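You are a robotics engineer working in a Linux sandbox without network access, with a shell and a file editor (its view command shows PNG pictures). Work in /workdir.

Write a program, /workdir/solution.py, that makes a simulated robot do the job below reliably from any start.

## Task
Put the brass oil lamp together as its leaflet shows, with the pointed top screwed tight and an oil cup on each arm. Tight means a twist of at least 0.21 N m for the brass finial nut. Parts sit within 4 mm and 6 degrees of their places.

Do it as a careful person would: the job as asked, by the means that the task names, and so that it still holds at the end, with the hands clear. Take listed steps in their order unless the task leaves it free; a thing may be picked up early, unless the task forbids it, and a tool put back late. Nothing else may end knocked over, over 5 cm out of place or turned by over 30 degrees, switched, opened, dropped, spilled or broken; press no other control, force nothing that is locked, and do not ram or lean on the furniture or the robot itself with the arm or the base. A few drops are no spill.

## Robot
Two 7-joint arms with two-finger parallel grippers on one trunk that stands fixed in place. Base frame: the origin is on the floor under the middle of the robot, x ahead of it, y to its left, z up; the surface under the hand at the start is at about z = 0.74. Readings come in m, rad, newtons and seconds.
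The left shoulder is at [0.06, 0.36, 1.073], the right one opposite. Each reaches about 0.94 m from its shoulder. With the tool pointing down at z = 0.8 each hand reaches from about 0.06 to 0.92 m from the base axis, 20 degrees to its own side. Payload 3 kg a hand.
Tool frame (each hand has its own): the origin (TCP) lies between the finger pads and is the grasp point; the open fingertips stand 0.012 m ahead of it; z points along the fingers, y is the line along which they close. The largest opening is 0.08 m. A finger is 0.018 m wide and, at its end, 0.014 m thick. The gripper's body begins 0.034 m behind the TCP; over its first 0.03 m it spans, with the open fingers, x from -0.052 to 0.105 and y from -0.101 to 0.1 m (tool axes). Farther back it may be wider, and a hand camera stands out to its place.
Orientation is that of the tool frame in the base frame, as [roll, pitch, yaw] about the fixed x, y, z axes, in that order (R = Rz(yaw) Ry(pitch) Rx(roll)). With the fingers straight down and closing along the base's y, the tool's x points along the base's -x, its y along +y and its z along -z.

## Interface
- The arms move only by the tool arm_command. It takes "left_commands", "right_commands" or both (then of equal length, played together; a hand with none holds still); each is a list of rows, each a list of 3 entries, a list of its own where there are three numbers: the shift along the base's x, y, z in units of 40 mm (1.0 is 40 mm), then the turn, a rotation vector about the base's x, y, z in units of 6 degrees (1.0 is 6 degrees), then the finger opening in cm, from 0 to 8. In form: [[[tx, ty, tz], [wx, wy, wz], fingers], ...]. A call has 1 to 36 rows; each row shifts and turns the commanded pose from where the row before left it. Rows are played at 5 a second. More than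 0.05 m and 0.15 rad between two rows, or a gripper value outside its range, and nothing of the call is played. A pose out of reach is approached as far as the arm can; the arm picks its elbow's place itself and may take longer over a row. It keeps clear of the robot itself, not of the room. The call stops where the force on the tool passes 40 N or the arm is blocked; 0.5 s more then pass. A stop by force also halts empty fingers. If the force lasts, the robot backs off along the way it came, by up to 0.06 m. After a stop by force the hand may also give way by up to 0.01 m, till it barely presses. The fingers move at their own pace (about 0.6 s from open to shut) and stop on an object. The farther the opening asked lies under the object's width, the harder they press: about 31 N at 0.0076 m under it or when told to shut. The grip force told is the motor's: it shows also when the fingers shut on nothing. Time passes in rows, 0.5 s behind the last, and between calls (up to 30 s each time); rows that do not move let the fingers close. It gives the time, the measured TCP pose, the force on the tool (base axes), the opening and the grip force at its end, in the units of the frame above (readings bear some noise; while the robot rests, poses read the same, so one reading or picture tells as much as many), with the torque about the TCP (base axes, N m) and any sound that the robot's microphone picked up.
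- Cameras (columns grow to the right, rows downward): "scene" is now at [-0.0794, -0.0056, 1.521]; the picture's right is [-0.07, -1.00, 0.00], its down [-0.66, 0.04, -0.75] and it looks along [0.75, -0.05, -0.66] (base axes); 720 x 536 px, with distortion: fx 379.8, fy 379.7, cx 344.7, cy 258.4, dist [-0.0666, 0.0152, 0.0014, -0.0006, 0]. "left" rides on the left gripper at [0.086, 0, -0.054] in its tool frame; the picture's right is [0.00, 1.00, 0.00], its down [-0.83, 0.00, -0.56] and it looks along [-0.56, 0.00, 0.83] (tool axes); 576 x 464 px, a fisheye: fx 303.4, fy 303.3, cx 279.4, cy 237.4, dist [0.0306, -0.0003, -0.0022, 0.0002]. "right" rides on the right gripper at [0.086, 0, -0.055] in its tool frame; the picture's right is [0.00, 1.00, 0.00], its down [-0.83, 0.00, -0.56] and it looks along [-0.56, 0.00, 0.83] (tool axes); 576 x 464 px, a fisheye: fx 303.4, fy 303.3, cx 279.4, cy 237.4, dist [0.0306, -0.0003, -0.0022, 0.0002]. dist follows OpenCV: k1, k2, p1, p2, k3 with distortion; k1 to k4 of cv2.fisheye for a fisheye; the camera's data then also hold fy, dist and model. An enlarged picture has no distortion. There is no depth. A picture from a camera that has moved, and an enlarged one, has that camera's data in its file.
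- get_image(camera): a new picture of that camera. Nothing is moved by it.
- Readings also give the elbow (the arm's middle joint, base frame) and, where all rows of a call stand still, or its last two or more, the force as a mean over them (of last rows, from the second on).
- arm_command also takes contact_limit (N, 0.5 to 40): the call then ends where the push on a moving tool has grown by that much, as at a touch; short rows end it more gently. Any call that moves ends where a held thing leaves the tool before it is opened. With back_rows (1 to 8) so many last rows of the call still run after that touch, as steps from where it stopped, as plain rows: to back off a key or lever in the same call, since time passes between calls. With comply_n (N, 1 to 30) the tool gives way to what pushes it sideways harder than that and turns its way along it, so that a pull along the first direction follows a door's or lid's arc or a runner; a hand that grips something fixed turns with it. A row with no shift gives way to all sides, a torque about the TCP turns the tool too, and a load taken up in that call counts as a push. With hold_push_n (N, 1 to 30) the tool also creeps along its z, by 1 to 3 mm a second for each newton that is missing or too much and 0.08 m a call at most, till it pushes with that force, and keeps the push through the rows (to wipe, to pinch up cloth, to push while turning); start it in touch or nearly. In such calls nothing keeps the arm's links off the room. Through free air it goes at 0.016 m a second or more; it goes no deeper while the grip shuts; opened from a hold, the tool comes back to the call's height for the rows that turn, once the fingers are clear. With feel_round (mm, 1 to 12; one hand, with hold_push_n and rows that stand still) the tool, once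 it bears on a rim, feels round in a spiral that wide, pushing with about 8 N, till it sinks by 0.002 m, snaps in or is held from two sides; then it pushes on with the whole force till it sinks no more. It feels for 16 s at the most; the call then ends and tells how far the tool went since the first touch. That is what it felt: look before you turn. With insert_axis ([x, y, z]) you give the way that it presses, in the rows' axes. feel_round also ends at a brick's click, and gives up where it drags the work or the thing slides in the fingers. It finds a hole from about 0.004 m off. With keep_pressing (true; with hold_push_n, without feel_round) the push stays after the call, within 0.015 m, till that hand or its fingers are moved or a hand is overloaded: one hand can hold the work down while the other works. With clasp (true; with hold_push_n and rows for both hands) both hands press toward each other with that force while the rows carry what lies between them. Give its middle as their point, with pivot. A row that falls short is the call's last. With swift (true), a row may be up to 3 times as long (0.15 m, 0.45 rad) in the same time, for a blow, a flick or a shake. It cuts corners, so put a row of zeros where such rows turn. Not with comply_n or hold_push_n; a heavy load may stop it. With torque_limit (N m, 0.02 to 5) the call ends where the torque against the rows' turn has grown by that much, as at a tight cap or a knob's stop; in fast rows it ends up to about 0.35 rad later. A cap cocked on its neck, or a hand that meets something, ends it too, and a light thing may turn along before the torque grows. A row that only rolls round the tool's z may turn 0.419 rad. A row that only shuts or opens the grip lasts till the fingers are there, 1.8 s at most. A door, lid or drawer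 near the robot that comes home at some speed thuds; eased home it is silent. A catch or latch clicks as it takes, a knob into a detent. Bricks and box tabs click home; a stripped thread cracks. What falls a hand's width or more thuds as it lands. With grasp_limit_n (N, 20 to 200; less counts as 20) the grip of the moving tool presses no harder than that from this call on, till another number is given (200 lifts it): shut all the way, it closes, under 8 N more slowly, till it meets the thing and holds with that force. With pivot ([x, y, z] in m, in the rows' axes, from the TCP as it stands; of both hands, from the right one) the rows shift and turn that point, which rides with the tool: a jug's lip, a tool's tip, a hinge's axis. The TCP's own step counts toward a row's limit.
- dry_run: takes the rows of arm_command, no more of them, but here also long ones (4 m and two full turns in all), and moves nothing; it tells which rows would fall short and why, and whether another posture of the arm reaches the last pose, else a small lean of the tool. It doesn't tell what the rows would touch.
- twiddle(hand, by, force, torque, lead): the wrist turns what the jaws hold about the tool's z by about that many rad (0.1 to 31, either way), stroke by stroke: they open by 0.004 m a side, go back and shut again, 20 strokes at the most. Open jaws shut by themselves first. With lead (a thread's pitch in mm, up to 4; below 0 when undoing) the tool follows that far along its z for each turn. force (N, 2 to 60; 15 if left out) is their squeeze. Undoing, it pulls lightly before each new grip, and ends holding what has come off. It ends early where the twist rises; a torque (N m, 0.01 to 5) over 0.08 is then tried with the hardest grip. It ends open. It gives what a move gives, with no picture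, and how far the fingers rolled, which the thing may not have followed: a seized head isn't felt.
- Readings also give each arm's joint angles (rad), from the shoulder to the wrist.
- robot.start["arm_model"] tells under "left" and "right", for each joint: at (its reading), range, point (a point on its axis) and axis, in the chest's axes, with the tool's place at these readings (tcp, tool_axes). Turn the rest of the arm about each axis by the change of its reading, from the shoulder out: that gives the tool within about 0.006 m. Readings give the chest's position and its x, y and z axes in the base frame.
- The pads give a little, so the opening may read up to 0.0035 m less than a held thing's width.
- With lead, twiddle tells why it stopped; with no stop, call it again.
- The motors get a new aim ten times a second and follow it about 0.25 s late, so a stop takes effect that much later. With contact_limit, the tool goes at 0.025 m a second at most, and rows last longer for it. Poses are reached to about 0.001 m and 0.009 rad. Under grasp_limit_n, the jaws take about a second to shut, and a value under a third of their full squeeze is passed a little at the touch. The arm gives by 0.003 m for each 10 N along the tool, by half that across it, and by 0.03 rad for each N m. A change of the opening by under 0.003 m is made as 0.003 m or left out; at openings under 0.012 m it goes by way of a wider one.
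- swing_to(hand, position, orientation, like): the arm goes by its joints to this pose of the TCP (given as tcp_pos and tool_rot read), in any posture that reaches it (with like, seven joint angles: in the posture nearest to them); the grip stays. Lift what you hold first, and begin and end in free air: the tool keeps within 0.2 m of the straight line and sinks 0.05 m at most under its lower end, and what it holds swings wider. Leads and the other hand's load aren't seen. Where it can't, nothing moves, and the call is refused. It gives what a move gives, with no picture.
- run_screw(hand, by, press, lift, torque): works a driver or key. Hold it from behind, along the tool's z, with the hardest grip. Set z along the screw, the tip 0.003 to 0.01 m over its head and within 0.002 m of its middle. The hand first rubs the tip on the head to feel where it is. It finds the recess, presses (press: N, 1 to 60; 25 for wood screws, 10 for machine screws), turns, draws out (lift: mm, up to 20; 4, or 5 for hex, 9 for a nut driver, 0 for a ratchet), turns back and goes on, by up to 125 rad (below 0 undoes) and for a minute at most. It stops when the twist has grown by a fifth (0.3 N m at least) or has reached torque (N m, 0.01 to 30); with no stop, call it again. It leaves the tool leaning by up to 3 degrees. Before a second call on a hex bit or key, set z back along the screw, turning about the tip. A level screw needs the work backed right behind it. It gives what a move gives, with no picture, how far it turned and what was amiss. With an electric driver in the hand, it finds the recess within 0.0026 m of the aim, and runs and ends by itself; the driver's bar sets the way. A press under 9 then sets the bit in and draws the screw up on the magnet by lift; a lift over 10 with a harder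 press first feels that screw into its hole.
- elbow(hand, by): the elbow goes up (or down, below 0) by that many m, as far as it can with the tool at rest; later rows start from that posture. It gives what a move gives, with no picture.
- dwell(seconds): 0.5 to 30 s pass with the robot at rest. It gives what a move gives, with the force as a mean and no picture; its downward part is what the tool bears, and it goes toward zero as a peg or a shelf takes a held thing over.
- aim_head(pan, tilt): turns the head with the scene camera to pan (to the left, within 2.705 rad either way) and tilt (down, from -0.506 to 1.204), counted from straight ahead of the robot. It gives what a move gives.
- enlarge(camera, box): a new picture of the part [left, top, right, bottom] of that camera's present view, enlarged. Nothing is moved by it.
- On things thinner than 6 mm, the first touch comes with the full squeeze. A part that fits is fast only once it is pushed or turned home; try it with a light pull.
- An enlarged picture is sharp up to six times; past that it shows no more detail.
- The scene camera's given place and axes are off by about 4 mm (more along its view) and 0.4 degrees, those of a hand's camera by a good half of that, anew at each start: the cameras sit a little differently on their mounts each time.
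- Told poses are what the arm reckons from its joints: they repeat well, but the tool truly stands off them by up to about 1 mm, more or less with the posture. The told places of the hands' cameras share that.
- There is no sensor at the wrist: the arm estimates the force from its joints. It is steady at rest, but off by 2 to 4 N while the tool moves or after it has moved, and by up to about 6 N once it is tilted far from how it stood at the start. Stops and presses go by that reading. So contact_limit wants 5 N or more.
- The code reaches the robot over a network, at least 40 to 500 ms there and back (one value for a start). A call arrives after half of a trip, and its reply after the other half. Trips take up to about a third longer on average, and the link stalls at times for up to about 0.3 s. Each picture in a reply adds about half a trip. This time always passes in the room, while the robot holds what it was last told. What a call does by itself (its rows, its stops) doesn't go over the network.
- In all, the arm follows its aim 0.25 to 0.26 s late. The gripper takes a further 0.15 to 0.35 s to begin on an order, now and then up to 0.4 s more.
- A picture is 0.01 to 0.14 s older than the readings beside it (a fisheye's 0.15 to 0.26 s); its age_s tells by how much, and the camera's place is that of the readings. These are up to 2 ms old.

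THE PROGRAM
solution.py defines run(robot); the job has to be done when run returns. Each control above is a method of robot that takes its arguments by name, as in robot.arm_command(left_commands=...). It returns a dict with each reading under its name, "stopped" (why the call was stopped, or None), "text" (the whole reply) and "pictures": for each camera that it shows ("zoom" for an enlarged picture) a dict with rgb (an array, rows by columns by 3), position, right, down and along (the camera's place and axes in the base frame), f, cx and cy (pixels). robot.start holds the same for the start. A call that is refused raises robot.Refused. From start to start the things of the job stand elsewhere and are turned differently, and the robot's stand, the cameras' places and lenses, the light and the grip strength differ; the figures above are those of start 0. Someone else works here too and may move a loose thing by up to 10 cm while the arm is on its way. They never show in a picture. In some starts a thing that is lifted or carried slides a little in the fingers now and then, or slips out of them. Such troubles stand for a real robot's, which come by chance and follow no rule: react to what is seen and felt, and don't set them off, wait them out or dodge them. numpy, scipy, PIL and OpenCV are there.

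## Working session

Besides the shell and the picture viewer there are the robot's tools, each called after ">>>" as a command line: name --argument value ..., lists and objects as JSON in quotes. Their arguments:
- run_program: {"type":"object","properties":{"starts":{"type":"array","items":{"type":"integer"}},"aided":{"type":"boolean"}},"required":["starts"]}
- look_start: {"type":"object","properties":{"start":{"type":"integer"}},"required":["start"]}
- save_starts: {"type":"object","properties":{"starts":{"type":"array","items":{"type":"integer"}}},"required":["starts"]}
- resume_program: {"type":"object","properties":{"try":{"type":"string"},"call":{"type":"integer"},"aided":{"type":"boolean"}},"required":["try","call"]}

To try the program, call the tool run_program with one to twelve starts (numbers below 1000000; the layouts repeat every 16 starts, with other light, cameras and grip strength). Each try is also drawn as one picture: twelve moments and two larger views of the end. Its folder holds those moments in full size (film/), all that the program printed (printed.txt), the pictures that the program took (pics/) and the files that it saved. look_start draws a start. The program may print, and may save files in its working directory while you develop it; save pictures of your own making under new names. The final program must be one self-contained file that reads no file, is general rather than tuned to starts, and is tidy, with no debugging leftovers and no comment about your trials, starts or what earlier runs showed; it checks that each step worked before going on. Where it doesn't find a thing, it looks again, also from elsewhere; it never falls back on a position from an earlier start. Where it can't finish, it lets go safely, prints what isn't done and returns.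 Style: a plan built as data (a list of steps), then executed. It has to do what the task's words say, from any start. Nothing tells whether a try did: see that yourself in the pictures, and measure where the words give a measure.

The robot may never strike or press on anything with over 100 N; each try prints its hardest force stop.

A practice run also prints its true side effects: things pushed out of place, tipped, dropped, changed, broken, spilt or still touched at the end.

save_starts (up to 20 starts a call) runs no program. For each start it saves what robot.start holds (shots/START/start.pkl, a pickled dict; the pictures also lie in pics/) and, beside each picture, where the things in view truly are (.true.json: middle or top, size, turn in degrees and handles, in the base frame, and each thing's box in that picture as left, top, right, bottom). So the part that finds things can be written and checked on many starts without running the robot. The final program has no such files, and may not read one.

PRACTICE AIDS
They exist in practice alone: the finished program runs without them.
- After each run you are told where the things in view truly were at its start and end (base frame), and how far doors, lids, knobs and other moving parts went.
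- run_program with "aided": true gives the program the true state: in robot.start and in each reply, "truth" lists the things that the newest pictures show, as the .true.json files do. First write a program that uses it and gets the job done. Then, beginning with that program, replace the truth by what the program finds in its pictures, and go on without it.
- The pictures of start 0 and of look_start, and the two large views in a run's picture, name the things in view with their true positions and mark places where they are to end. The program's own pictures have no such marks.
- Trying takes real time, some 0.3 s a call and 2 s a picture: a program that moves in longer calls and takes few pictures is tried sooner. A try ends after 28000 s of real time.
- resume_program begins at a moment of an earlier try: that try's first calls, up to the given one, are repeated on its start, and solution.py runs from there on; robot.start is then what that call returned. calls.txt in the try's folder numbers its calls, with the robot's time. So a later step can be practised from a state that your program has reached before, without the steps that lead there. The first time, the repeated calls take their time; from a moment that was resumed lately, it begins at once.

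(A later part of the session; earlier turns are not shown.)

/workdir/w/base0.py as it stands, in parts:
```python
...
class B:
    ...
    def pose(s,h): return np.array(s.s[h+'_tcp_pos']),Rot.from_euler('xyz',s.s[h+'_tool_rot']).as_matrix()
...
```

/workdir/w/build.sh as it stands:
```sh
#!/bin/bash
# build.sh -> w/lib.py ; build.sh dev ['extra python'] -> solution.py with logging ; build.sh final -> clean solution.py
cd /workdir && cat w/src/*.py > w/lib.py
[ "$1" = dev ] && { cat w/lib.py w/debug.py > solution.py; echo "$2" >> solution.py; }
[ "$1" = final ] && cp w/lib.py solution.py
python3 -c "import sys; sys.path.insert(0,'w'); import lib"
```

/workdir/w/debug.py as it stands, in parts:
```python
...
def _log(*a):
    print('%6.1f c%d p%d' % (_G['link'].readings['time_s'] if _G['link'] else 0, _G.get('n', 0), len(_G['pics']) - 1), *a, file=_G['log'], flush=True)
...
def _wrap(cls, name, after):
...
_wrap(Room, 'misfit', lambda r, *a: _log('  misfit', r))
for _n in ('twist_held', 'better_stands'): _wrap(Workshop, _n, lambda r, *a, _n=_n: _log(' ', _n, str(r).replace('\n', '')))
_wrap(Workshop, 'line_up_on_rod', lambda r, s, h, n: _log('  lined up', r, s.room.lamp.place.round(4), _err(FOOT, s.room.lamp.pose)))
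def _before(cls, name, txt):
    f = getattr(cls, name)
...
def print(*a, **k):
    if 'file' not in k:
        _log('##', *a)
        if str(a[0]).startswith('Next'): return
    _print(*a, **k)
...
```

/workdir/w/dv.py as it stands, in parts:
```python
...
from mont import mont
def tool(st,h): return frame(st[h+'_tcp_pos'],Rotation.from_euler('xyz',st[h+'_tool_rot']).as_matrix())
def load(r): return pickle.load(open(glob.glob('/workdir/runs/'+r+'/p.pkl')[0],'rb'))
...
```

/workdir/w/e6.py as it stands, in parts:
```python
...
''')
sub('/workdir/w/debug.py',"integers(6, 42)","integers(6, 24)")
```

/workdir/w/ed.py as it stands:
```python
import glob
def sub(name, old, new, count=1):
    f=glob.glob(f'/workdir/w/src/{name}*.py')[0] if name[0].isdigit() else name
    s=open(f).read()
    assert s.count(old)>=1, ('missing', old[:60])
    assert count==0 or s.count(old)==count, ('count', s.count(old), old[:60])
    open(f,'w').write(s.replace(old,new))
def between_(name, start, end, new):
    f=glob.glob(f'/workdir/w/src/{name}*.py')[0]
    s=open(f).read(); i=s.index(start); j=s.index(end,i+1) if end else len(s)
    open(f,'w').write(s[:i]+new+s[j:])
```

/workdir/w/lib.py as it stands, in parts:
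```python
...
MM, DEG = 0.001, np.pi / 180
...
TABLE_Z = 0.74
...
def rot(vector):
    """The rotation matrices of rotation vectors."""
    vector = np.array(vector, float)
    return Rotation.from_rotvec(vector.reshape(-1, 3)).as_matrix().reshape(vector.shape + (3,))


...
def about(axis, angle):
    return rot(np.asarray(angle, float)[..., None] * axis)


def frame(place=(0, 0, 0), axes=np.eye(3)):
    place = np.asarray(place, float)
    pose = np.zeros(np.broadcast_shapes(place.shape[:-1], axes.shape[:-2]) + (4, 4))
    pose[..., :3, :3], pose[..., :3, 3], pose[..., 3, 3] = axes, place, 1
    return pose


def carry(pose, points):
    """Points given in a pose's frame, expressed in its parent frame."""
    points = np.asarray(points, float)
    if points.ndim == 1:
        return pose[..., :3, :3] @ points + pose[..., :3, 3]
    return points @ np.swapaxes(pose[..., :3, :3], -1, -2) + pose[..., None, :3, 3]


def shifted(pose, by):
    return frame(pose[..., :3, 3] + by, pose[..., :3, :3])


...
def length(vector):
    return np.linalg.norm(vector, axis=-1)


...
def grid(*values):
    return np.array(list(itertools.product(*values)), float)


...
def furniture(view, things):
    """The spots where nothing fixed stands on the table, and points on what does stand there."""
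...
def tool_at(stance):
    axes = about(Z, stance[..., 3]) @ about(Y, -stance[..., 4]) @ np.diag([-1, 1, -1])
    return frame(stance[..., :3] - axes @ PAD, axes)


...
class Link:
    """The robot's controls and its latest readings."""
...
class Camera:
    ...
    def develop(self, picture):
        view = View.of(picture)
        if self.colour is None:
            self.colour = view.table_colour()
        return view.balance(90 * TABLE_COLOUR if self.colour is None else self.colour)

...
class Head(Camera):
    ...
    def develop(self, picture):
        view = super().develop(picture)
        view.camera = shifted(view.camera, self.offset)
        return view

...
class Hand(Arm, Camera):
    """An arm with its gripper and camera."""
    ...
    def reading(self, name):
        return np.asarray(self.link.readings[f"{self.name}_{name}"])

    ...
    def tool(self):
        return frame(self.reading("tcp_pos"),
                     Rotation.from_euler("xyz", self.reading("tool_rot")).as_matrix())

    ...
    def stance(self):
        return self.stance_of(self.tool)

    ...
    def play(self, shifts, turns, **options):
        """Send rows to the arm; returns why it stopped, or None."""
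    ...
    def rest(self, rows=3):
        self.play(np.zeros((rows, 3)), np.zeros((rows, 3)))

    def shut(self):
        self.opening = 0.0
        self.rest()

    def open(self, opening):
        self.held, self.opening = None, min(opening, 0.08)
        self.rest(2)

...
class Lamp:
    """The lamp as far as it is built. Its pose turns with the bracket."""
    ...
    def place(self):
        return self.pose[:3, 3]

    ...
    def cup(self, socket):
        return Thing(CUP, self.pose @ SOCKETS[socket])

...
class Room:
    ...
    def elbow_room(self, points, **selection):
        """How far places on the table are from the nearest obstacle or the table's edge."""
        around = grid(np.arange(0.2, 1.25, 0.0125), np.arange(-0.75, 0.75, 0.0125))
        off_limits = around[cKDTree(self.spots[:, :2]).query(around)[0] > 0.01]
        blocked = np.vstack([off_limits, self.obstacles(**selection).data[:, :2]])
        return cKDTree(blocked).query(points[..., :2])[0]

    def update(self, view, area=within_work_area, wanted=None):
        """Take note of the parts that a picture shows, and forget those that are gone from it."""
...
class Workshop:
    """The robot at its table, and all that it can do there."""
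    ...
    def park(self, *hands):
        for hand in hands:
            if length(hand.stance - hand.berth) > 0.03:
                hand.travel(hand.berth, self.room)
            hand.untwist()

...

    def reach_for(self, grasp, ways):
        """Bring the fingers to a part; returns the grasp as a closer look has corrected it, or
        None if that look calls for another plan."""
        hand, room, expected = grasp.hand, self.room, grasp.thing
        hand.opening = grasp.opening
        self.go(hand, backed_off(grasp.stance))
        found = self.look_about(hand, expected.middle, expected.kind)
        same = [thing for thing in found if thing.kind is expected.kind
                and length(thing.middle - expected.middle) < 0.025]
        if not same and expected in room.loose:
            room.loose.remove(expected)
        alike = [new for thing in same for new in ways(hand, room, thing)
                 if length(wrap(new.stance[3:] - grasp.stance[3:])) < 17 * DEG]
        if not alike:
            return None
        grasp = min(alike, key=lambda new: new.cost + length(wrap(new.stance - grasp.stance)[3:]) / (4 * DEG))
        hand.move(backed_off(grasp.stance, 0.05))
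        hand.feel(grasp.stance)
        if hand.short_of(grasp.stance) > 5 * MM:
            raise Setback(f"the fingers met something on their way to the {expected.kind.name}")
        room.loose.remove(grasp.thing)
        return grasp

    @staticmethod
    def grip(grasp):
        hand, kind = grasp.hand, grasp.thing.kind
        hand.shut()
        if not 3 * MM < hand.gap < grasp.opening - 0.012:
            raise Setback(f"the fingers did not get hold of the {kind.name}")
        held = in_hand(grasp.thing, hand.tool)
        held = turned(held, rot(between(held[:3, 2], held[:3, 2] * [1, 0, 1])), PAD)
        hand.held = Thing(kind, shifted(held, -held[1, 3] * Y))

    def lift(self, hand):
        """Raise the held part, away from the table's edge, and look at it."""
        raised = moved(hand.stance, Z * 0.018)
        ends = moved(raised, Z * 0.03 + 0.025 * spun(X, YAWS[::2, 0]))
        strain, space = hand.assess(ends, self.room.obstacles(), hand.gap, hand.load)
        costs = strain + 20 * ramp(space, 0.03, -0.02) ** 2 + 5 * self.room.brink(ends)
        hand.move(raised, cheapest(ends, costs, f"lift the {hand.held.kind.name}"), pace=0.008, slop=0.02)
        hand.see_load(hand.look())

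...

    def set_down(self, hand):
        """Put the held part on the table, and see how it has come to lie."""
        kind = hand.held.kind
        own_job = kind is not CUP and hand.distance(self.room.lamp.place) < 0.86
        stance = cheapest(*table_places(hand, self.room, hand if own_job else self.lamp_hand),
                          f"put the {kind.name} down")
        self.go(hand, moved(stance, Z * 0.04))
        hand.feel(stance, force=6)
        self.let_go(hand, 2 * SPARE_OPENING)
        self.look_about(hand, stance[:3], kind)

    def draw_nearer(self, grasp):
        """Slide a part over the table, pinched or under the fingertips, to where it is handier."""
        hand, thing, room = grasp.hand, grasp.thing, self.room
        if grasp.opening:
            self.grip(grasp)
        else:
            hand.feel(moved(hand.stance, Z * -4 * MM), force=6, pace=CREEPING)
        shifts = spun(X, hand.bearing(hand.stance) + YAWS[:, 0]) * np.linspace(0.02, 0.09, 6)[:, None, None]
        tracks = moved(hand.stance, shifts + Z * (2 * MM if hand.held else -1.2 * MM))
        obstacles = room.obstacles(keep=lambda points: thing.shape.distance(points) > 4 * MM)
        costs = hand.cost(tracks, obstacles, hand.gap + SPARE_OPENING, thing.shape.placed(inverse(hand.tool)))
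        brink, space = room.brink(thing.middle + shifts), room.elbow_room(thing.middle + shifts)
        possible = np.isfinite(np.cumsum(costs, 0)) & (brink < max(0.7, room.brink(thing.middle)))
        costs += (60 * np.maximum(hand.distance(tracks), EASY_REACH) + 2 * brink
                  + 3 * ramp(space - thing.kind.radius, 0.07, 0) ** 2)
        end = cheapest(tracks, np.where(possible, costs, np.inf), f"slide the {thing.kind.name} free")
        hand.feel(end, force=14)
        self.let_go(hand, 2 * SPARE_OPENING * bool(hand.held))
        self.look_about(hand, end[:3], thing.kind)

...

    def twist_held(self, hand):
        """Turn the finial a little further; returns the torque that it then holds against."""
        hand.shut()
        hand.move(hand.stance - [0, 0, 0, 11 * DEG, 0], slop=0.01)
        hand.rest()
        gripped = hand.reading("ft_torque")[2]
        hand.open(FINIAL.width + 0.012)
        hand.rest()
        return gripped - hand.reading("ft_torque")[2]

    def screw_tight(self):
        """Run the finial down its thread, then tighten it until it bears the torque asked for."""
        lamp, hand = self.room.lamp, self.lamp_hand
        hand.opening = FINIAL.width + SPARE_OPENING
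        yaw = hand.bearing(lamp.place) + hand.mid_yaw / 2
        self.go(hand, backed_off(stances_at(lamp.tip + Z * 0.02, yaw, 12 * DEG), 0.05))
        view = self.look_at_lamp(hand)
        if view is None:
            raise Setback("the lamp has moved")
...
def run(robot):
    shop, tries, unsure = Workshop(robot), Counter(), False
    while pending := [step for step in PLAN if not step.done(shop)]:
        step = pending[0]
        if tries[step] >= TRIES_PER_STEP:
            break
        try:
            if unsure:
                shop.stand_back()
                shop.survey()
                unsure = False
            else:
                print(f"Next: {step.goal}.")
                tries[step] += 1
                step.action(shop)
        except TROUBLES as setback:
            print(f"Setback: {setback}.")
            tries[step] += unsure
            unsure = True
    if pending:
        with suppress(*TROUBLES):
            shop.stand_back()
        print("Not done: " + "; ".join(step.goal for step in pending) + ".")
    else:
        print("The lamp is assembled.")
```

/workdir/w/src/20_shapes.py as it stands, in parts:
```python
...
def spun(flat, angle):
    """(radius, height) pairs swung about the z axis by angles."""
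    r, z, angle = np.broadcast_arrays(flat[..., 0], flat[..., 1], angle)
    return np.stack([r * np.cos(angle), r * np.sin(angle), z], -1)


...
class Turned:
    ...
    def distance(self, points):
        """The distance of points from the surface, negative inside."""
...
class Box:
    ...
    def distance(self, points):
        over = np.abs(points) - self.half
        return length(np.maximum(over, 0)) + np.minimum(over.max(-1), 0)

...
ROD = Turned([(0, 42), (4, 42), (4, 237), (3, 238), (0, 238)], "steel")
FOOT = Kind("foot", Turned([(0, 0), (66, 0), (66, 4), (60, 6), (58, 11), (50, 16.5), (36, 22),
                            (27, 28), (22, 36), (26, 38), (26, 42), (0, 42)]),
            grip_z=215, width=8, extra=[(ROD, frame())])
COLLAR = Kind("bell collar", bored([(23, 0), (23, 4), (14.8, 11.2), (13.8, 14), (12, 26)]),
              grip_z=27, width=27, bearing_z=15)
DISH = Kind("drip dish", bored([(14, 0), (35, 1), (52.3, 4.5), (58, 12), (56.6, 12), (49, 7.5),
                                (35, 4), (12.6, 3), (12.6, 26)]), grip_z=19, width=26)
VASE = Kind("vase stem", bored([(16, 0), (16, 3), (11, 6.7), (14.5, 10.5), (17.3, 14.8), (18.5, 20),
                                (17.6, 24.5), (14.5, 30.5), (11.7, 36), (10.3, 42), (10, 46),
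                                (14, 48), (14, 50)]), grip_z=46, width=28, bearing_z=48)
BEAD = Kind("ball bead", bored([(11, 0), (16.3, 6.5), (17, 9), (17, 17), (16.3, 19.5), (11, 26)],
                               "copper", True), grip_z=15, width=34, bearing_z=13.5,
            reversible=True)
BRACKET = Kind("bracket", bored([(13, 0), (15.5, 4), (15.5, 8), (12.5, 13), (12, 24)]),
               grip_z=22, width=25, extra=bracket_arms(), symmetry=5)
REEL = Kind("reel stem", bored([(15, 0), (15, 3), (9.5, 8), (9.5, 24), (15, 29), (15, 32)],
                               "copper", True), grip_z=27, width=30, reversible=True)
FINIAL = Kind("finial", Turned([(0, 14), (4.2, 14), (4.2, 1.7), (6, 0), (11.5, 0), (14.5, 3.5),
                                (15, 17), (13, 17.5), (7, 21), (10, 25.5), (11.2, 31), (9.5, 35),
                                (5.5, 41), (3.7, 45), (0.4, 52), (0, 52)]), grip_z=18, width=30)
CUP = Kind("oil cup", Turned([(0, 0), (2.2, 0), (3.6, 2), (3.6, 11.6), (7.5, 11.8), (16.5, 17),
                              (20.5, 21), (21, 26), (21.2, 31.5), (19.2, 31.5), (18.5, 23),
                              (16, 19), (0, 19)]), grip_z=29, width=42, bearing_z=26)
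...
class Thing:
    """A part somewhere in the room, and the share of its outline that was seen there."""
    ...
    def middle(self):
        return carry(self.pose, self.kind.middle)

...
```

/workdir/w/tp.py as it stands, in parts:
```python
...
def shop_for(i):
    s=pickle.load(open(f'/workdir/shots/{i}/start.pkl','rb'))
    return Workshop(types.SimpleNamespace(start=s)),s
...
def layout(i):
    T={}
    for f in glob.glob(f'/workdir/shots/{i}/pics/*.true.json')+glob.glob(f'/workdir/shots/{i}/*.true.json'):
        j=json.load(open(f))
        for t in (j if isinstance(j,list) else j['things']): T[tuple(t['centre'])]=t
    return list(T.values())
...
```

>>> resume_program --try "028_start306" --call 223 --aided true

```text
start 306: the program ran to its end; ended at 1210 s after 312 calls; force stops 0; side effects: none; picture: runs/030_start306/film.png
truly, at the start (base frame, m): brass lamp foot middle [0.792, -0.156, 0.859], turned 135.0 degrees; brass bell collar middle [0.413, 0.009, 0.753], turned 126.0 degrees; brass drip dish middle [0.747, 0.081, 0.753], turned 55.0 degrees; brass vase stem middle [0.502, -0.103, 0.765], turned 166.0 degrees; copper ball bead middle [0.628, -0.185, 0.753], turned -16.0 degrees; five-armed brass bracket middle [0.918, -0.284, 0.752], turned 64.0 degrees; copper reel stem middle [0.604, -0.086, 0.756], turned 130.0 degrees; brass oil cup middle [0.78, -0.426, 0.755], turned -119.0 degrees; brass oil cup middle [0.686, -0.365, 0.755], turned 15.0 degrees; brass oil cup middle [0.814, -0.361, 0.758], turned -135.0 degrees; brass oil cup middle [0.648, -0.298, 0.755], turned -70.0 degrees; brass oil cup middle [0.838, -0.481, 0.755], turned 16.0 degrees; brass finial nut middle [0.638, 0.232, 0.752], turned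 135.0 degrees; drilled cup rail middle [0.814, -0.361, 0.747], turned -45.0 degrees
truly, at the end (base frame, m): brass lamp foot middle [0.718, -0.102, 0.859], turned 138.0 degrees; brass bell collar middle [0.718, -0.101, 0.795], turned -65.0 degrees; brass drip dish middle [0.718, -0.101, 0.821], turned 71.0 degrees; brass vase stem middle [0.717, -0.101, 0.859], turned -127.0 degrees; copper ball bead middle [0.717, -0.101, 0.897], turned -30.0 degrees; five-armed brass bracket middle [0.713, -0.097, 0.922], turned 40.0 degrees; copper reel stem middle [0.718, -0.101, 0.95], turned 100.0 degrees; brass oil cup middle [0.78, -0.426, 0.755], turned -119.0 degrees; brass oil cup middle [0.686, -0.365, 0.755], turned 15.0 degrees; brass oil cup middle [0.814, -0.361, 0.758], turned -135.0 degrees; brass oil cup middle [0.648, -0.298, 0.755], turned -70.0 degrees; brass oil cup middle [0.838, -0.481, 0.755], turned 16.0 degrees; brass finial nut middle [0.718, -0.102, 0.992], turned -105.0 degrees; drilled cup rail middle [0.814, -0.361, 0.747], turned -45.0 degrees; oil lamp leaflet middle [1.073, -0.048, 0.873], turned -27.0 degrees
rows [0.12, 0.13, 0.14, 0.12, 0.12, 0.12, 0.13, 0.13, 0.13, 0.12]
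dwell.5 [0.14, 0.11, 0.13, 0.12, 0.12, 0.12, 0.14, 0.13, 0.12, 0.13]
dwell5 [0.13, 0.14, 0.13, 0.13, 0.12, 0.13, 0.12, 0.12]
the twist at the wrist rose to the torque asked for .0, 1.073];chest axes: [[1.0, 0.0, 0.0], [0.0, 1.0, 0.0], [0.0, 0.0, 1.0]];head pan, tilt: [-0.052, 0.778];fingers rolled: 2.007;strokes: 4;stopped: the twist at the wrist rose to the torque asked for (7, 138)
open 0.16~0.01
shut 0.16~0.01 (7, 138)
-89.0 0.0292 0.2 0.20~0.00 (2, 138) | -94.0 0.0292 0.09 0.09~0.01 (-3, 138) | -99.1 0.0292 0.18 0.16~0.01 (-8, 138) | -103.6 0.0292 0.23 0.23~0.01 (-13, 138) | -108.8 0.0292 0.18 0.14~0.01 (-18, 138) | -113.8 0.0292 0.09 0.10~0.01 (-22, 138) | -119.0 0.0292 0.05 0.05~0.01 (-27, 138) | -123.9 0.0292 0.13 0.10~0.01 (-31, 138) | -129.0 0.0292 0.13 0.10~0.00 (-36, 138) | -133.9 0.0292 0.1 0.07~0.01 (-40, 138) | -138.9 0.0292 0.14 0.08~0.01 (-45, 138) | -143.9 0.0292 0.09 0.06~0.01 (-49, 138) | -148.9 0.0292 0.06 0.02~0.01 (-54, 138) | -154.1 0.0292 0.12 0.10~0.02 (-59, 138) | -159.1 0.0292 0.1 0.07~0.01 (-63, 138) | -164.1 0.0289 0.07 0.05~0.02 (-68, 138) | -168.9 0.0289 0.13 0.10~0.01 (-73, 138) | -173.9 0.0289 0.27 0.23~0.01 (-77, 138) | -178.9 0.0289 0.3 0.25~0.02 (-82, 138) | 176.0 0.0289 0.18 0.14~0.01 (-86, 138) | 171.0 0.0289 0.16 0.12~0.01 (-91, 138) | 166.1 0.0289 0.21 0.15~0.01 (-95, 138) | 160.8 0.0289 0.24 0.18~0.01 (-100, 138) | 156.1 0.0289 0.19 0.11~0.01 (-105, 138) | open 0.17~0.01 (-105, 138)
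```

```bash
cd /workdir && cat > solution.py <<'EOF'
import numpy as np
def run(robot):
    H='right'
    def cmd(n,deg,g,**k):
        return robot.arm_command(right_commands=[[[0,0,0],[0,0,deg/6/n],g]]*n,**k)
    def tq(r): return r['right_ft_torque'][2]
    def truth():
        T={t['name']:t for t in robot.get_image(camera=H)['truth']}
        a,b=int(T['brass finial nut']['yaw']),int(T['brass lamp foot']['yaw']); return (a-b+180)%360-180,b
    r=robot.twiddle(hand=H,by=4.6,lead=1.25,torque=0.28); print(r['stopped'],truth())
    r=cmd(3,0,4.2); r=cmd(20,np.degrees(r['right_joint angles'][6]+1.4),4.2)
    for i in range(34):
        a=cmd(3,0,0); r=cmd(3,-5,0); b=cmd(3,0,0); cmd(2,0,4.2); c=cmd(3,0,4.2)
        print(*truth(),round(r['right_finger_gap']*1e3,1),*[int(round(100*tq(x))) for x in (a,r,b,c)],end=' | ')
EOF
```

```text
(no output)
```

>>> resume_program --try "028_start306" --call 223 --aided true

```text
start 306: the program ran to its end; ended at 1054 s after 208 calls; force stops 0; side effects: none; picture: runs/031_start306/film.png
truly, at the start (base frame, m): brass lamp foot middle [0.792, -0.156, 0.859], turned 135.0 degrees; brass bell collar middle [0.413, 0.009, 0.753], turned 126.0 degrees; brass drip dish middle [0.747, 0.081, 0.753], turned 55.0 degrees; brass vase stem middle [0.502, -0.103, 0.765], turned 166.0 degrees; copper ball bead middle [0.628, -0.185, 0.753], turned -16.0 degrees; five-armed brass bracket middle [0.918, -0.284, 0.752], turned 64.0 degrees; copper reel stem middle [0.604, -0.086, 0.756], turned 130.0 degrees; brass oil cup middle [0.78, -0.426, 0.755], turned -119.0 degrees; brass oil cup middle [0.686, -0.365, 0.755], turned 15.0 degrees; brass oil cup middle [0.814, -0.361, 0.758], turned -135.0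 degrees; brass oil cup middle [0.648, -0.298, 0.755], turned -70.0 degrees; brass oil cup middle [0.838, -0.481, 0.755], turned 16.0 degrees; brass finial nut middle [0.638, 0.232, 0.752], turned 135.0 degrees; drilled cup rail middle [0.814, -0.361, 0.747], turned -45.0 degrees
truly, at the end (base frame, m): brass lamp foot middle [0.717, -0.101, 0.859], turned 65.0 degrees; brass drip dish middle [0.718, -0.101, 0.821], turned -3.0 degrees; brass vase stem middle [0.718, -0.1, 0.859], turned 159.0 degrees; copper ball bead middle [0.718, -0.1, 0.897], turned -105.0 degrees; five-armed brass bracket middle [0.721, -0.095, 0.922], turned -35.0 degrees; copper reel stem middle [0.718, -0.1, 0.95], turned 25.0 degrees; brass oil cup middle [0.78, -0.426, 0.755], turned -119.0 degrees; brass oil cup middle [0.686, -0.365, 0.755], turned 15.0 degrees; brass oil cup middle [0.814, -0.361, 0.758], turned -135.0 degrees; brass oil cup middle [0.648, -0.298, 0.755], turned -70.0 degrees; brass oil cup middle [0.838, -0.481, 0.755], turned 16.0 degrees; brass finial nut middle [0.717, -0.101, 0.992], turned 46.0 degrees; drilled cup rail middle [0.814, -0.361, 0.747], turned -45.0 degrees; oil lamp leaflet middle [1.073, -0.048, 0.873], turned -27.0 degrees
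None (79, 138)
69 138 27.4 8 14 13 14 | 64 138 27.4 11 15 12 15 | 59 138 27.4 16 18 15 13 | 54 138 27.4 12 16 15 16 | 49 138 27.4 16 22 22 11 | 45 138 27.4 12 24 20 12 | 39 138 27.4 12 27 22 16 | 35 138 27.4 17 34 30 18 | 30 138 27.4 18 40 37 25 | 26 137 27.4 25 34 27 17 | 21 137 27.4 16 40 34 17 | 17 137 27.4 15 35 28 10 | 11 137 27.4 13 34 29 8 | 7 137 27.4 15 48 38 17 | 2 137 27.4 22 55 46 21 | -2 137 27.4 30 68 54 17 | -7 137 27.4 25 51 41 21 | -10 134 27.4 32 59 50 26 | -12 132 27.4 35 57 45 16 | -13 128 27.8 25 75 56 16 | -14 124 27.8 30 67 54 13 | -14 119 27.8 28 58 48 15 | -14 114 27.8 25 65 51 14 | -15 110 27.8 30 58 44 13 | -15 106 27.8 27 55 50 8 | -15 101 27.8 23 44 40 14 | -15 96 27.8 24 56 43 10 | -16 92 27.8 20 55 48 11 | -16 87 27.8 21 68 49 11 | -17 83 27.8 23 49 40 13 | -17 78 27.8 25 61 54 18 | -18 74 27.8 30 66 56 13 | -19 70 27.8 25 68 53 13 | -19 65 27.8 25 63 53 23 |
```

```bash
cd /workdir/w && cat > e.py <<'EOF'
from ed import *
between_('80','    def twist_held(','    def screw_tight(','''    @staticmethod
    def twist_held(hand):
        """Turn the finial a little further; returns the torque that it then holds against."""
        hand.shut()
        hand.play(np.zeros((4, 3)), np.tile(Z * -11 * DEG / 4, (4, 1)))
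        gripped = hand.reading("ft_torque")[2]
        hand.open(FINIAL.width + 0.012)
        hand.rest()
        return gripped - hand.reading("ft_torque")[2]

''')
sub('debug.py',"for _n in ('twist_held', 'better_stands'): _wrap(Workshop, _n, lambda r, *a, _n=_n: _log(' ', _n, str(r).replace('\\n', '')))","for _n in ('twist_held', 'better_stands'): _wrap(Workshop, _n, lambda r, *a, _n=_n: _log(' ', _n, str(r).replace('\\n', '')))\nWorkshop.twist_held = staticmethod(Workshop.twist_held)")
EOF
python3 e.py; grep -E 'PICK|better_st|DRAW|##|SETBACK' ../runs/028_start316/log.txt | sed 's/  */ /g' | cut -c1-150 | head -42; echo; grep -E 'PICK|better_st|DRAW|##|SETBACK' ../runs/028_start305/log.txt | sed 's/  */ /g' | cut -c1-150 | sed -n 9,26p
```

```text
 0.0 c0 p-1 ## Next: find the lamp's foot.
 11.9 c9 p2 ## Next: put the bell collar on the rod.
 11.9 c9 p2 PICK bell collar right (0.5933 0.0685 0.7670 y60 t32.0) cost 0.0
 94.8 c33 p8 ## Next: put the drip dish on the rod.
 94.8 c33 p8 PICK drip dish left (0.8171 0.1667 0.7590 y300 t32.0) cost 1.5
 158.4 c60 p14 ## Next: put the vase stem on the rod.
 158.4 c60 p14 PICK vase stem right (0.6239 0.1644 0.7860 y45 t32.0) cost 0.1
 184.5 c67 p15 PICK vase stem left (0.5870 0.0688 0.7861 y315 t32.0) cost 0.2
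 263.6 c93 p21 ## Next: put the ball bead on the rod.
 263.6 c93 p21 PICK ball bead left (0.8676 0.2745 0.7550 y345 t32.0) cost 0.0
 312.6 c118 p27 ## Next: draw the lamp within easy reach.
 312.6 c118 p27 better_stands [[ 0.743 -0.111 0.74 ]]
 312.6 c118 p27 DRAW_LAMP 
 335.0 c127 p29 ## Next: put the bracket on the rod.
 335.0 c127 p29 PICK bracket right (0.7538 -0.2649 0.7620 y56 t16.0) cost 0.4
 401.7 c151 p35 ## Next: put the reel stem on the rod.
 401.7 c151 p35 PICK reel stem left (0.7301 0.2115 0.7670 y330 t16.0) cost 0.0
 452.9 c175 p41 ## Next: put the finial on the rod.
 452.9 c175 p41 PICK finial left (0.5537 0.2361 0.7550 y-105 t-48.0) cost 0.6
 484.9 c187 p44 PICK finial left (0.6742 0.2297 0.7580 y330 t16.0) cost 0.0
 535.1 c208 p50 ## Next: screw the finial tight.
 745.1 c236 p52 ## Next: put oil cup 1 on its arm.
 745.1 c236 p52 PICK oil cup left (0.7122 0.1073 0.7690 y330 t32.0) cost 0.0
 794.6 c253 p56 ## Next: put oil cup 2 on its arm.
 794.6 c253 p56 PICK oil cup right (0.6125 -0.2371 0.7690 y30 t0.0) cost 3.4
 830.0 c261 p57 SETBACK in follow the oil cup slipped out of the fingers
 830.0 c261 p57 ## Setback: the oil cup slipped out of the fingers.
 836.7 c268 p61 ## Next: put oil cup 2 on its arm.
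 836.7 c268 p61 PICK oil cup right (0.6194 -0.2407 0.7690 y90 t0.0) cost 2.4
 901.4 c283 p65 ## Next: put oil cup 3 on its arm.
 901.4 c283 p65 PICK oil cup right (0.5527 -0.1989 0.7690 y45 t24.0) cost 1.3
 946.7 c299 p69 ## Next: put oil cup 4 on its arm.
 946.7 c299 p69 PICK oil cup left (0.5420 -0.2640 0.7690 y300 t16.0) cost 0.0
 996.2 c318 p73 ## Next: put oil cup 5 on its arm.
 996.2 c318 p73 ## Setback: the oil cup is out of reach.
1006.9 c326 p77 ## Next: put oil cup 5 on its arm.
1006.9 c326 p77 ## Setback: the oil cup is out of reach.
1017.8 c331 p81 ## Next: put oil cup 5 on its arm.
1017.8 c331 p81 ## Setback: the oil cup is out of reach.
1029.4 c336 p85 ## Next: put oil cup 5 on its arm.
1029.4 c336 p85 ## Setback: the oil cup is out of reach.
1041.0 c341 p89 ## Next: put oil cup 5 on its arm.

 240.4 c85 p20 PICK ball bead left (0.6684 0.0052 0.7550 y315 t32.0) cost 0.9
 317.5 c108 p26 ## Next: draw the lamp within easy reach.
 317.5 c108 p26 better_stands [[ 0.678 0.121 0.74 ] [ 0.69 0.133 0.74 ] [ 0.74 -0.067 0.74 ] [ 0.703 0.121 0.74 ] [ 0.728 -0.042 0.74 ] [ 0.703 0.108 
 317.5 c108 p26 DRAW_LAMP 
 352.5 c120 p28 ## Next: put the bracket on the rod.
 352.5 c120 p28 PICK bracket right (0.8371 -0.3032 0.7620 y384 t8.0) cost 0.1
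 398.6 c142 p34 ## Next: put the reel stem on the rod.
 398.6 c142 p34 PICK reel stem right (0.8626 0.0339 0.7670 y206 t-46.0) cost 17.8
 398.6 c142 p34 ## Setback: the right hand has no free way.
 415.3 c151 p38 ## Next: put the reel stem on the rod.
 415.3 c151 p38 PICK reel stem right (0.8625 0.0339 0.7670 y206 t-46.0) cost 17.6
 415.3 c151 p38 ## Setback: the right hand has no free way.
 433.6 c156 p42 ## Next: put the reel stem on the rod.
 433.6 c156 p42 PICK reel stem right (0.8625 0.0339 0.7670 y206 t-46.0) cost 17.6
 433.6 c156 p42 ## Setback: the right hand has no free way.
 452.8 c161 p46 ## Next: put the reel stem on the rod.
 452.8 c161 p46 PICK reel stem right (0.8625 0.0339 0.7670 y206 t-46.0) cost 17.6
 452.8 c161 p46 ## Setback: the right hand has no free way.
```

```bash
cd /workdir/w && cat tp.py tpall.sh; grep -c 'no free way' ../runs/02[4-8]*/printed.txt | grep -v ':0'
```

```text
# offline plan check on true layouts
from dv import *
import types,time,lib
def shop_for(i):
    s=pickle.load(open(f'/workdir/shots/{i}/start.pkl','rb'))
    return Workshop(types.SimpleNamespace(start=s)),s
import json
def layout(i):
    T={}
    for f in glob.glob(f'/workdir/shots/{i}/pics/*.true.json')+glob.glob(f'/workdir/shots/{i}/*.true.json'):
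        j=json.load(open(f))
        for t in (j if isinstance(j,list) else j['things']): T[tuple(t['centre'])]=t
    return list(T.values())
if __name__=='__main__':
  for i in sys.argv[1:]:
    t0=time.time(); shop,s=shop_for(i); room=shop.room; raw=layout(i); T=[t for t in map(true_thing,raw) if t]
    room.lamp=lamp=Lamp(frame([t for t in T if t.kind is FOOT][0].pose[:3,3])); room.loose=[t for t in T if t.kind is not FOOT]
    v=shop.head.develop(s['pictures']['scene']); room.spots,room.fixed=furniture(v,T)
    hull=ConvexHull(room.spots[:,:2]).equations; G=grid(np.arange(.25,1.2,.0125),np.arange(-.7,.7,.0125),[TABLE_Z]); G=G[(G[:,:2]@hull[:,:2].T+hull[:,2]).max(1)<1e-6]
    F=[]
    for t in raw:
        if 'rail' in t['name']: F.append(carry(frame(t['centre'],about(Z,t['yaw']*DEG)),grid(np.arange(-.12,.121,.01),[-.015,0,.015],[.007])))
    room.fixed=np.vstack(F+[room.fixed[room.fixed[:,0]>1.0],[[1.5,0,.74]]]); room.spots=G[cKDTree(room.fixed[:,:2]).query(G[:,:2])[0]>.01]
    out=[f'L{i} n{len(room.loose)} {lamp.place[:2].round(2)}']
    def draw(hand,stance,st):
        lamp.pose=frame(st,lamp.pose[:3,:3]); out.append(f'MOVE{st[:2].round(2)}{hand.name[0]}{stance[4]/DEG:.0f}'); return True
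    shop.draw_lamp=draw
    for kind in STACK[1:]+[CUP]*5:
        if kind is BRACKET: shop.place_lamp(); out.append('d=%.3f/%.3f'%tuple(h.distance(lamp.place) for h in shop.hands))
        c=sorted([t for t in room.loose if t.kind is kind],key=lambda c:-shop.lamp_hand.distance(c.middle))
        if not c: out.append('-'); lamp.stack+=[kind]*(kind is not CUP); continue
        th=c[0]; pl=socket_places if kind is CUP else rod_places
        for _ in range(3):
            for th in c+c[:1]:
                d,ind=shop.rate_grasps(th,pl)
                if d or len(c)==1: break
            if not(not d and (th.upright or not ind) and shop.place_lamp(th)): break
        if d or ind:
            cost,g=min(d or ind,key=lambda o:o[0]); out.append('%s%s:%s%.0f/%.0f'%('' if d else 'RE-',kind.name.split()[-1][:4],g.hand.name[0],g.stance[4]/DEG,cost))
        else: out.append(('PINCH-' if any(fingertip_grasps(h,room,th) for h in shop.hands) else 'FAIL-')+kind.name)
        room.loose.remove(th)
        if kind is CUP:
            if d:
                a=cheapest(*socket_places(g.hand,room,CUP,g.upright_tilt[None]),''); lamp.cups.add(min(range(5),key=lambda k:length(lamp.cup(k).middle-a[:3])))
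            else: lamp.cups.add(min(set(range(5))-lamp.cups))
        else: lamp.stack.append(kind)
        if kind is BRACKET: lamp.pose=min(frame(lamp.place,about(Z,np.arange(3,72,12)*DEG)),key=lambda p:shop.stretch(carry(p,SOCKETS[:,:3,3])).max())
        if kind is FINIAL: lamp.finial_rise=0
    print(' '.join(out),flush=True)
cd /workdir/w; python3 tp.py 0 1 2 3 4 5 6 7 > /tmp/a.txt 2>&1 &  python3 tp.py 8 9 10 11 12 13 14 15 > /tmp/b.txt 2>&1; wait; cat /tmp/a.txt /tmp/b.txt | sed 's/  */ /g; s/\[ /[/g; s/0\././g'
../runs/024_start15/printed.txt:1
../runs/027_start203/printed.txt:1
../runs/028_start305/printed.txt:6
```

```bash
cd /workdir/w && sed -n 160,208p src/20_shapes.py && sed -n 217,262p src/20_shapes.py && cat > mock.py <<'EOF'
# planning-only mock: python3 mock.py SEED...  (seed<16: true layout; <1000: jittered; else shuffled)
import os; os.environ['OMP_NUM_THREADS']=os.environ['OPENBLAS_NUM_THREADS']='1'
from tp import *
import io,contextlib,traceback
EV=[]; W={}
V=os.environ.get('V')
def ev(*a):
    EV.append(' '.join(map(str,a)))
def st_(s): return '(%.3f %.3f %.3f y%.0f t%.0f)'%(*s[:3],s[3]/DEG,s[4]/DEG)
def put(h,T):
    h.link.readings[h.name+'_tcp_pos']=T[:3,3]; h.link.readings[h.name+'_tool_rot']=Rotation.from_matrix(T[:3,:3]).as_euler('xyz')
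def follow(h,stances,pace,**k):
    s=np.array(stances[-1],float); L=W['shop'].room.lamp
    if k and h.held and h.held.kind is CUP and s[2]>.9: s[2]=max(s[2],L.cup(0).pose[2,3]+CUP.grip_z)
    if h.opening: h.link.readings[h.name+'_finger_gap']=h.opening
    if W.get('drag'): W['drag'].pose=shifted(W['drag'].pose,(s-h.stance)[:3]*[1,1,0])
    put(h,tool_at(s))
Hand.follow=follow
def play(h,shifts,turns,**k):
    T=h.tool; put(h,frame(T[:3,3]+np.sum(shifts,0),rot(np.sum(turns,0))@T[:3,:3])); L=W['shop'].room.lamp
    h.link.readings[h.name+'_finger_gap']=h.opening or (h.held.kind.width if h.held else W['t'].kind.width if h.stance[2]<.82 else 2*(VASE if VASE in L.stack else ROD).radius)
    h.link.readings[h.name+'_ft_torque']=[0,0,0 if h.opening else .4]
Hand.play=play
_open=Hand.open
def open_(h,o):
    room=W['shop'].room; t=W.pop('drag',None)
    if t: room.loose.append(t)
    elif h.held and length((h.stance[:3]-room.lamp.place)[:2])>.075:
        p=h.tool@h.held.pose; k=h.held.kind
        room.loose.append(Thing(k,frame([*p[:2,3],TABLE_Z],about(Z,np.arctan2(p[1,0],p[0,0])))))
    _open(h,o)
Hand.open=open_
Hand.twist=0; Hand.raise_elbow=Hand.see_load=lambda *a:None; Hand.look=lambda h:1
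Link.__call__=lambda *a,**k:{'stopped':'x'}
Lamp.evidence=lambda *a:1; Lamp.sight=lambda *a,**k:True
lib.fit=lambda v,k,p,*a,**kw:(p,1)
Workshop.survey=lambda s,w=None:s.park(*s.hands)
Workshop.look_about=lambda s,h,p,w,r=.14:[t for t in s.room.loose if length(t.middle-p)<r]
def rb(s,h,v):
    a=spun(X,h.stance[3]); return np.r_[a,a@s.room.lamp.tip]
Workshop.rod_bearing=rb
def hook(n,pre=None,post=None):
    f=getattr(Workshop,n,None)
    def g(*a):
        pre and pre(*a); r=f(*a); post and post(*a); return r
    if f: setattr(Workshop,n,g)
def pick(s,g,*a):
    W['t']=g.thing
    if V or g.cost>8: ev('pick',g.thing.kind.name.split()[-1],g.hand.name[0],st_(g.stance),'c%.0f'%g.cost)
    if W['rng'].random()<W['mover']:
        for _ in range(30):
            d=spun(X,W['rng'].uniform(0,7))*W['rng'].uniform(.04,.1); p=g.thing.middle+d
            if s.room.elbow_room(p,without=g.thing)>g.thing.kind.radius+.02 and min(h.distance(p) for h in s.hands)<.86:
                g.thing=Thing(g.thing.kind,g.thing.pose); W['t'].pose=shifted(W['t'].pose,d); ev('moved',p[:2].round(2)); break
hook('reach_for',pick)
hook('draw_nearer',lambda s,g:(W.update(drag=g.thing),ev('PINCH',g.thing.kind.name.split()[-1])))
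hook('set_down',lambda s,h,*a:ev('RE',h.held.kind.name.split()[-1]))
hook('draw_lamp',None,lambda s,*a:ev('LAMP',s.room.lamp.place[:2].round(2)))
hook('push_lamp',None,lambda s,*a:ev('PUSH',s.room.lamp.place[:2].round(2)))
_tr=Hand.travel
def travel(h,g,room):
    try: _tr(h,g,room)
    except Setback: ev('NOWAY',st_(h.stance),st_(g)); W['noway']=(h,h.stance,g); raise
Hand.travel=travel
def pr(t):
    if not t.startswith('Next') or V: ev(t[:60])
lib.print=pr
LAY=[layout(i) for i in range(16)]
def railof(raw): return [t for t in raw if 'rail' in t['name']][0]
SQ=[i for i in range(16) if abs(railof(LAY[i])['yaw']+90)<10]
def setup(seed):
    rng=W['rng']=np.random.default_rng(seed); i=seed%16; shop,s=shop_for(i); W['shop']=shop; room=shop.room; raw=LAY[i]; W.pop('drag',None)
    T=[t for t in map(true_thing,raw) if t]; W['mover']=.06*(seed>=16)
    v=shop.head.develop(s['pictures']['scene']); room.spots,room.fixed=furniture(v,T)
    hull=ConvexHull(room.spots[:,:2]).equations; G=grid(np.arange(.25,1.2,.0125),np.arange(-.7,.7,.0125),[TABLE_Z]); G=G[(G[:,:2]@hull[:,:2].T+hull[:,2]).max(1)<1e-6]
    t=railof(raw); F=carry(frame(t['centre'],about(Z,t['yaw']*DEG)),grid(np.arange(-.17,.171,.01),[-.024,-.012,0,.012,.026],[.007]))
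    room.fixed=np.vstack([F,room.fixed[room.fixed[:,0]>.97]]); room.spots=G[cKDTree(room.fixed[:,:2]).query(G[:,:2])[0]>.01]
    room.lamp=Lamp(frame([t for t in T if t.kind is FOOT][0].pose[:3,3]+(seed>=16)*rng.uniform(-1,1,3)*[1,1,0]*(.02 if seed>=1000 else .006)))
    for k in [BRACKET,DISH,COLLAR,VASE,BEAD,REEL,FINIAL]+[CUP]*5:
        own=[t for t in T if t.kind is k][:1]; T=[t for t in T if t not in own]
        if own and (seed<1000 or i not in SQ):
            room.loose.append(Thing(k,shifted(own[0].pose,(seed>=16)*rng.uniform(-1,1,3)*[1,1,0]*(.015 if seed>=1000 else .006)*(own[0].middle[2]<.757 or k is not CUP)))); continue
        pool=[t for j in (SQ if i in SQ else range(16)) for t in map(true_thing,LAY[j]) if t and (t.kind is k or k in (COLLAR,VASE,BEAD,REEL,FINIAL) and t.kind in (COLLAR,VASE,BEAD,REEL,FINIAL))]
        while True:
            p=np.r_[pool[rng.integers(len(pool))].middle[:2]+rng.uniform(-.03,.03,2),TABLE_Z]
            if room.elbow_room(p)>k.radius+.022 and min(h.distance(p) for h in shop.hands)<.888: break
        room.loose.append(Thing(k,frame(p,about(Z,rng.uniform(0,7)))))
    return shop
def go(seed):
    EV.clear(); shop=setup(seed); t0=time.time(); lib.Workshop=lambda r:shop; lib.TRIES_PER_STEP=2; lib.TROUBLES=(Setback,)
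    try: shop.park(*shop.hands); lib.run(None)
    except Exception: ev('CRASH',traceback.format_exc()[-500:])
    lib.Workshop=Workshop
    ok=EV[-1].startswith('The lamp is'); print(seed,'OK' if ok else 'FAIL','%.0fs'%(time.time()-t0),('\n' if V else '; ').join(EV[:-1] if ok else EV).replace('0.','.').replace('  ',' '),flush=True)
    return shop
if __name__=='__main__':
    for a in sys.argv[1:]: go(int(a))
EOF
cat > mk.sh <<'EOF'
#!/bin/bash
# mk.sh OUT seeds...
cd /workdir/w; o=$1; shift; echo "$@" | xargs -n 4 -P 2 python3 mock.py > /tmp/$o.txt 2>&1
EOF
chmod +x mk.sh; ./build.sh; time ./mk.sh m0 0 1 2 3 12 28 17 33; cut -c1-400 /tmp/m0.txt
```

```text
            steady = span[0] < -1.5 * MM and span[1] > 1.5 * MM
            repeated = across < -1e-6 or tilt < DEG or (self.reversible and tilt > 91 * DEG)
            if steady and not repeated:
                axes = about(Y, tilt)
                rests.append(frame([-(axes @ self.middle)[0], 0, -offset], axes))
        return rests


def bored(outline, metal="brass", countersunk=False):
    """A turned part with the bore for the rod, which is always countersunk below."""
    top = outline[-1][1]
    mouth = [(6.2, top), (4.5, top - 1.7)] if countersunk else [(4.5, top)]
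    return Turned([(4.5, 1.7), (6.2, 0)] + outline + mouth, metal)


def bracket_arms():
    """The five curved arms of the bracket and the sockets at their ends."""
    socket = Turned([(4, 0), (9, 0), (9, 12), (5.7, 12), (4, 10.3)])
    bends = np.array([(15, 0, 6), (27, 0, 6), (38, 0, 11.5), (47, 0, 6), (53, 0, 6)], float)
    arm = [(socket, frame(X * ARM_LENGTH))]
    for start, end in zip(bends, bends[1:]):
        span = length(end - start)
        arm.append((Turned([(0, 0), (3, 0), (3, span), (0, span)], "wire"),
                    frame(start * MM, rot(between(Z, end - start)))))
    return [(piece, spoke @ at) for spoke in SPOKES for piece, at in arm]


ARM_LENGTH = 62 * MM
SPOKES = frame(axes=about(Z, np.arange(5) * 72 * DEG))
THREAD_PITCH_MM = 1.25
ROD = Turned([(0, 42), (4, 42), (4, 237), (3, 238), (0, 238)], "steel")
FOOT = Kind("foot", Turned([(0, 0), (66, 0), (66, 4), (60, 6), (58, 11), (50, 16.5), (36, 22),
                            (27, 28), (22, 36), (26, 38), (26, 42), (0, 42)]),
            grip_z=215, width=8, extra=[(ROD, frame())])
COLLAR = Kind("bell collar", bored([(23, 0), (23, 4), (14.8, 11.2), (13.8, 14), (12, 26)]),
              grip_z=27, width=27, bearing_z=15)
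DISH = Kind("drip dish", bored([(14, 0), (35, 1), (52.3, 4.5), (58, 12), (56.6, 12), (49, 7.5),
                                (35, 4), (12.6, 3), (12.6, 26)]), grip_z=19, width=26)
VASE = Kind("vase stem", bored([(16, 0), (16, 3), (11, 6.7), (14.5, 10.5), (17.3, 14.8), (18.5, 20),
                                (17.6, 24.5), (14.5, 30.5), (11.7, 36), (10.3, 42), (10, 46),
                                (14, 48), (14, 50)]), grip_z=46, width=28, bearing_z=48)
BEAD = Kind("ball bead", bored([(11, 0), (16.3, 6.5), (17, 9), (17, 17), (16.3, 19.5), (11, 26)],
                               "copper", True), grip_z=15, width=34, bearing_z=13.5,
            reversible=True)
BRACKET = Kind("bracket", bored([(13, 0), (15.5, 4), (15.5, 8), (12.5, 13), (12, 24)]),
               grip_z=22, width=25, extra=bracket_arms(), symmetry=5)
REEL = Kind("reel stem", bored([(15, 0), (15, 3), (9.5, 8), (9.5, 24), (15, 29), (15, 32)],
                               "copper", True), grip_z=27, width=30, reversible=True)
FINIAL = Kind("finial", Turned([(0, 14), (4.2, 14), (4.2, 1.7), (6, 0), (11.5, 0), (14.5, 3.5),
def hand_shape(gap):
    """The gripper and its camera in the tool frame, with the fingers a gap apart."""
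    def box(centre, half, turn=(0, 0, 0)):
        return Box(*half), frame(np.array(centre) * MM, rot(np.array(turn) * DEG))

    pieces = [box((0, 0, -47), (21, 101, 13)), box((0, 0, -80), (32, 103, 20)),
              box((-41, 0, -66.5), (11, 16, 18.5)), box((50, 0, -79), (34, 10, 7), (0, -23, 0)),
              box((89.5, 0, -61), (11, 16, 11), (0, -34, 0))]
    for side in (-1, 1):
        inner = side * gap / 2 / MM
        pieces += [box((0, inner + side * 7.25, 3), (9, 7.25, 9)),
                   box((0, inner + side * 17.2, -14.5), (10.5, 3.5, 10.5), (side * 30, 0, 0)),
                   box((0, inner + side * 19, -29), (10.5, 7, 6))]
    return Shape(pieces)


@dataclass(eq=False)
class Thing:
    """A part somewhere in the room, and the share of its outline that was seen there."""

    kind: Kind
    pose: np.ndarray
    support: float = 1.0

    @property
    def middle(self):
        return carry(self.pose, self.kind.middle)

    @property
    def shape(self):
        return self.kind.placed(self.pose)

    @property
    def upright(self):
        return self.pose[2, 2] > np.cos(12 * DEG)

    @property
    def as_laid_out(self):
        """Whether it rests as such a part does unless it has fallen."""
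        return self.upright or self.kind is FINIAL


def combined(things):
    return sum((thing.shape for thing in things), Shape([]))


Traceback (most recent call last):
  File "/workdir/w/mock.py", line 70, in <module>
    SQ=[i for i in range(16) if abs(railof(LAY[i])['yaw']+90)<10]
                                    ~~~~~~^^^^^^^^
  File "/workdir/w/mock.py", line 69, in railof
    def railof(raw): return [t for t in raw if 'rail' in t['name']][0]
                            ~~~~~~~~~~~~~~~~~~~~~~~~~~~~~~~~~~~~~~~^^^
IndexError: list index out of range
Traceback (most recent call last):
  File "/workdir/w/mock.py", line 70, in <module>
    SQ=[i for i in range(16) if abs(railof(LAY[i])['yaw']+90)<10]
                                    ~~~~~~^^^^^^^^
  File "/workdir/w/mock.py", line 69, in railof
    def railof(raw): return [t for t in raw if 'rail' in t['name']][0]
                            ~~~~~~~~~~~~~~~~~~~~~~~~~~~~~~~~~~~~~~~^^^
IndexError: list index out of range
real	0m0.581s
user	0m0.960s
sys	0m0.100s
```

```bash
cd /workdir/w && python3 - <<'EOF'
from tp import *
for i in sorted(map(int,os.listdir('/workdir/shots')),key=lambda i:(i%16,i)):
    raw=layout(i); r=[t for t in raw if 'rail' in t['name']]; f=[t for t in raw if 'foot' in t['name']]
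    print(i%16,i,len(raw),[(t['centre'][:2],int(t['yaw'])) for t in r],f and f[0]['centre'][:2],end=' || ')
EOF
```

```text
0 0 14 [([0.62, -0.231], -90)] [0.765, -0.045] || 0 16 14 [([0.62, -0.231], -90)] [0.765, -0.045] || 1 1 14 [([0.62, -0.231], -90)] [0.765, -0.045] || 1 17 14 [([0.62, -0.231], -90)] [0.765, -0.045] || 2 2 13 [] [0.793, -0.156] || 2 18 14 [([0.814, -0.361], -45)] [0.792, -0.156] || 2 34 13 [] [0.793, -0.156] || 2 50 14 [([0.814, -0.361], -45)] [0.793, -0.156] || 3 3 14 [([0.62, -0.231], -90)] [0.794, -0.062] || 3 19 14 [([0.62, -0.231], -90)] [0.794, -0.063] || 4 4 14 [([0.611, -0.24], -89)] [0.8, -0.068] || 4 20 14 [([0.611, -0.24], -89)] [0.8, -0.068] || 5 5 15 [([0.62, -0.181], -90)] [0.75, -0.057] || 5 21 14 [([0.62, -0.181], -90)] [0.75, -0.057] || 6 6 14 [([0.62, -0.281], -90)] [0.749, -0.07] || 6 22 14 [([0.62, -0.281], -90)] [0.749, -0.069] || 7 7 14 [([0.623, -0.13], -90)] [0.753, 0.053] || 7 23 14 [([0.623, -0.13], -90)] [0.753, 0.054] || 7 39 14 [([0.623, -0.13], -90)] [0.753, 0.053] || 7 20007 14 [([0.623, -0.13], -90)] [0.753, 0.053] || 8 8 14 [([0.62, -0.281], -90)] [0.78, -0.029] || 9 9 14 [([0.62, -0.131], -90)] [0.748, 0.014] || 9 25 14 [([0.62, -0.131], -90)] [0.748, 0.014] || 9 20009 15 [([0.62, -0.131], -90)] [0.748, 0.014] || 10 10 14 [([0.62, -0.281], -90)] [0.76, -0.094] || 10 1002 14 [([0.62, -0.281], -90)] [0.76, -0.093] || 11 11 14 [([0.626, -0.123], -89)] [0.754, 0.064] || 11 1003 15 [([0.626, -0.123], -89)] [0.754, 0.064] || 12 12 14 [([0.617, -0.168], -90)] [0.735, -0.005] || 13 13 14 [([0.62, -0.262], -93)] [0.776, -0.076] || 14 14 14 [([0.62, -0.331], -90)] [0.781, -0.106] || 15 15 14 [([0.632, -0.224], -91)] [0.744, -0.074] || 
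```

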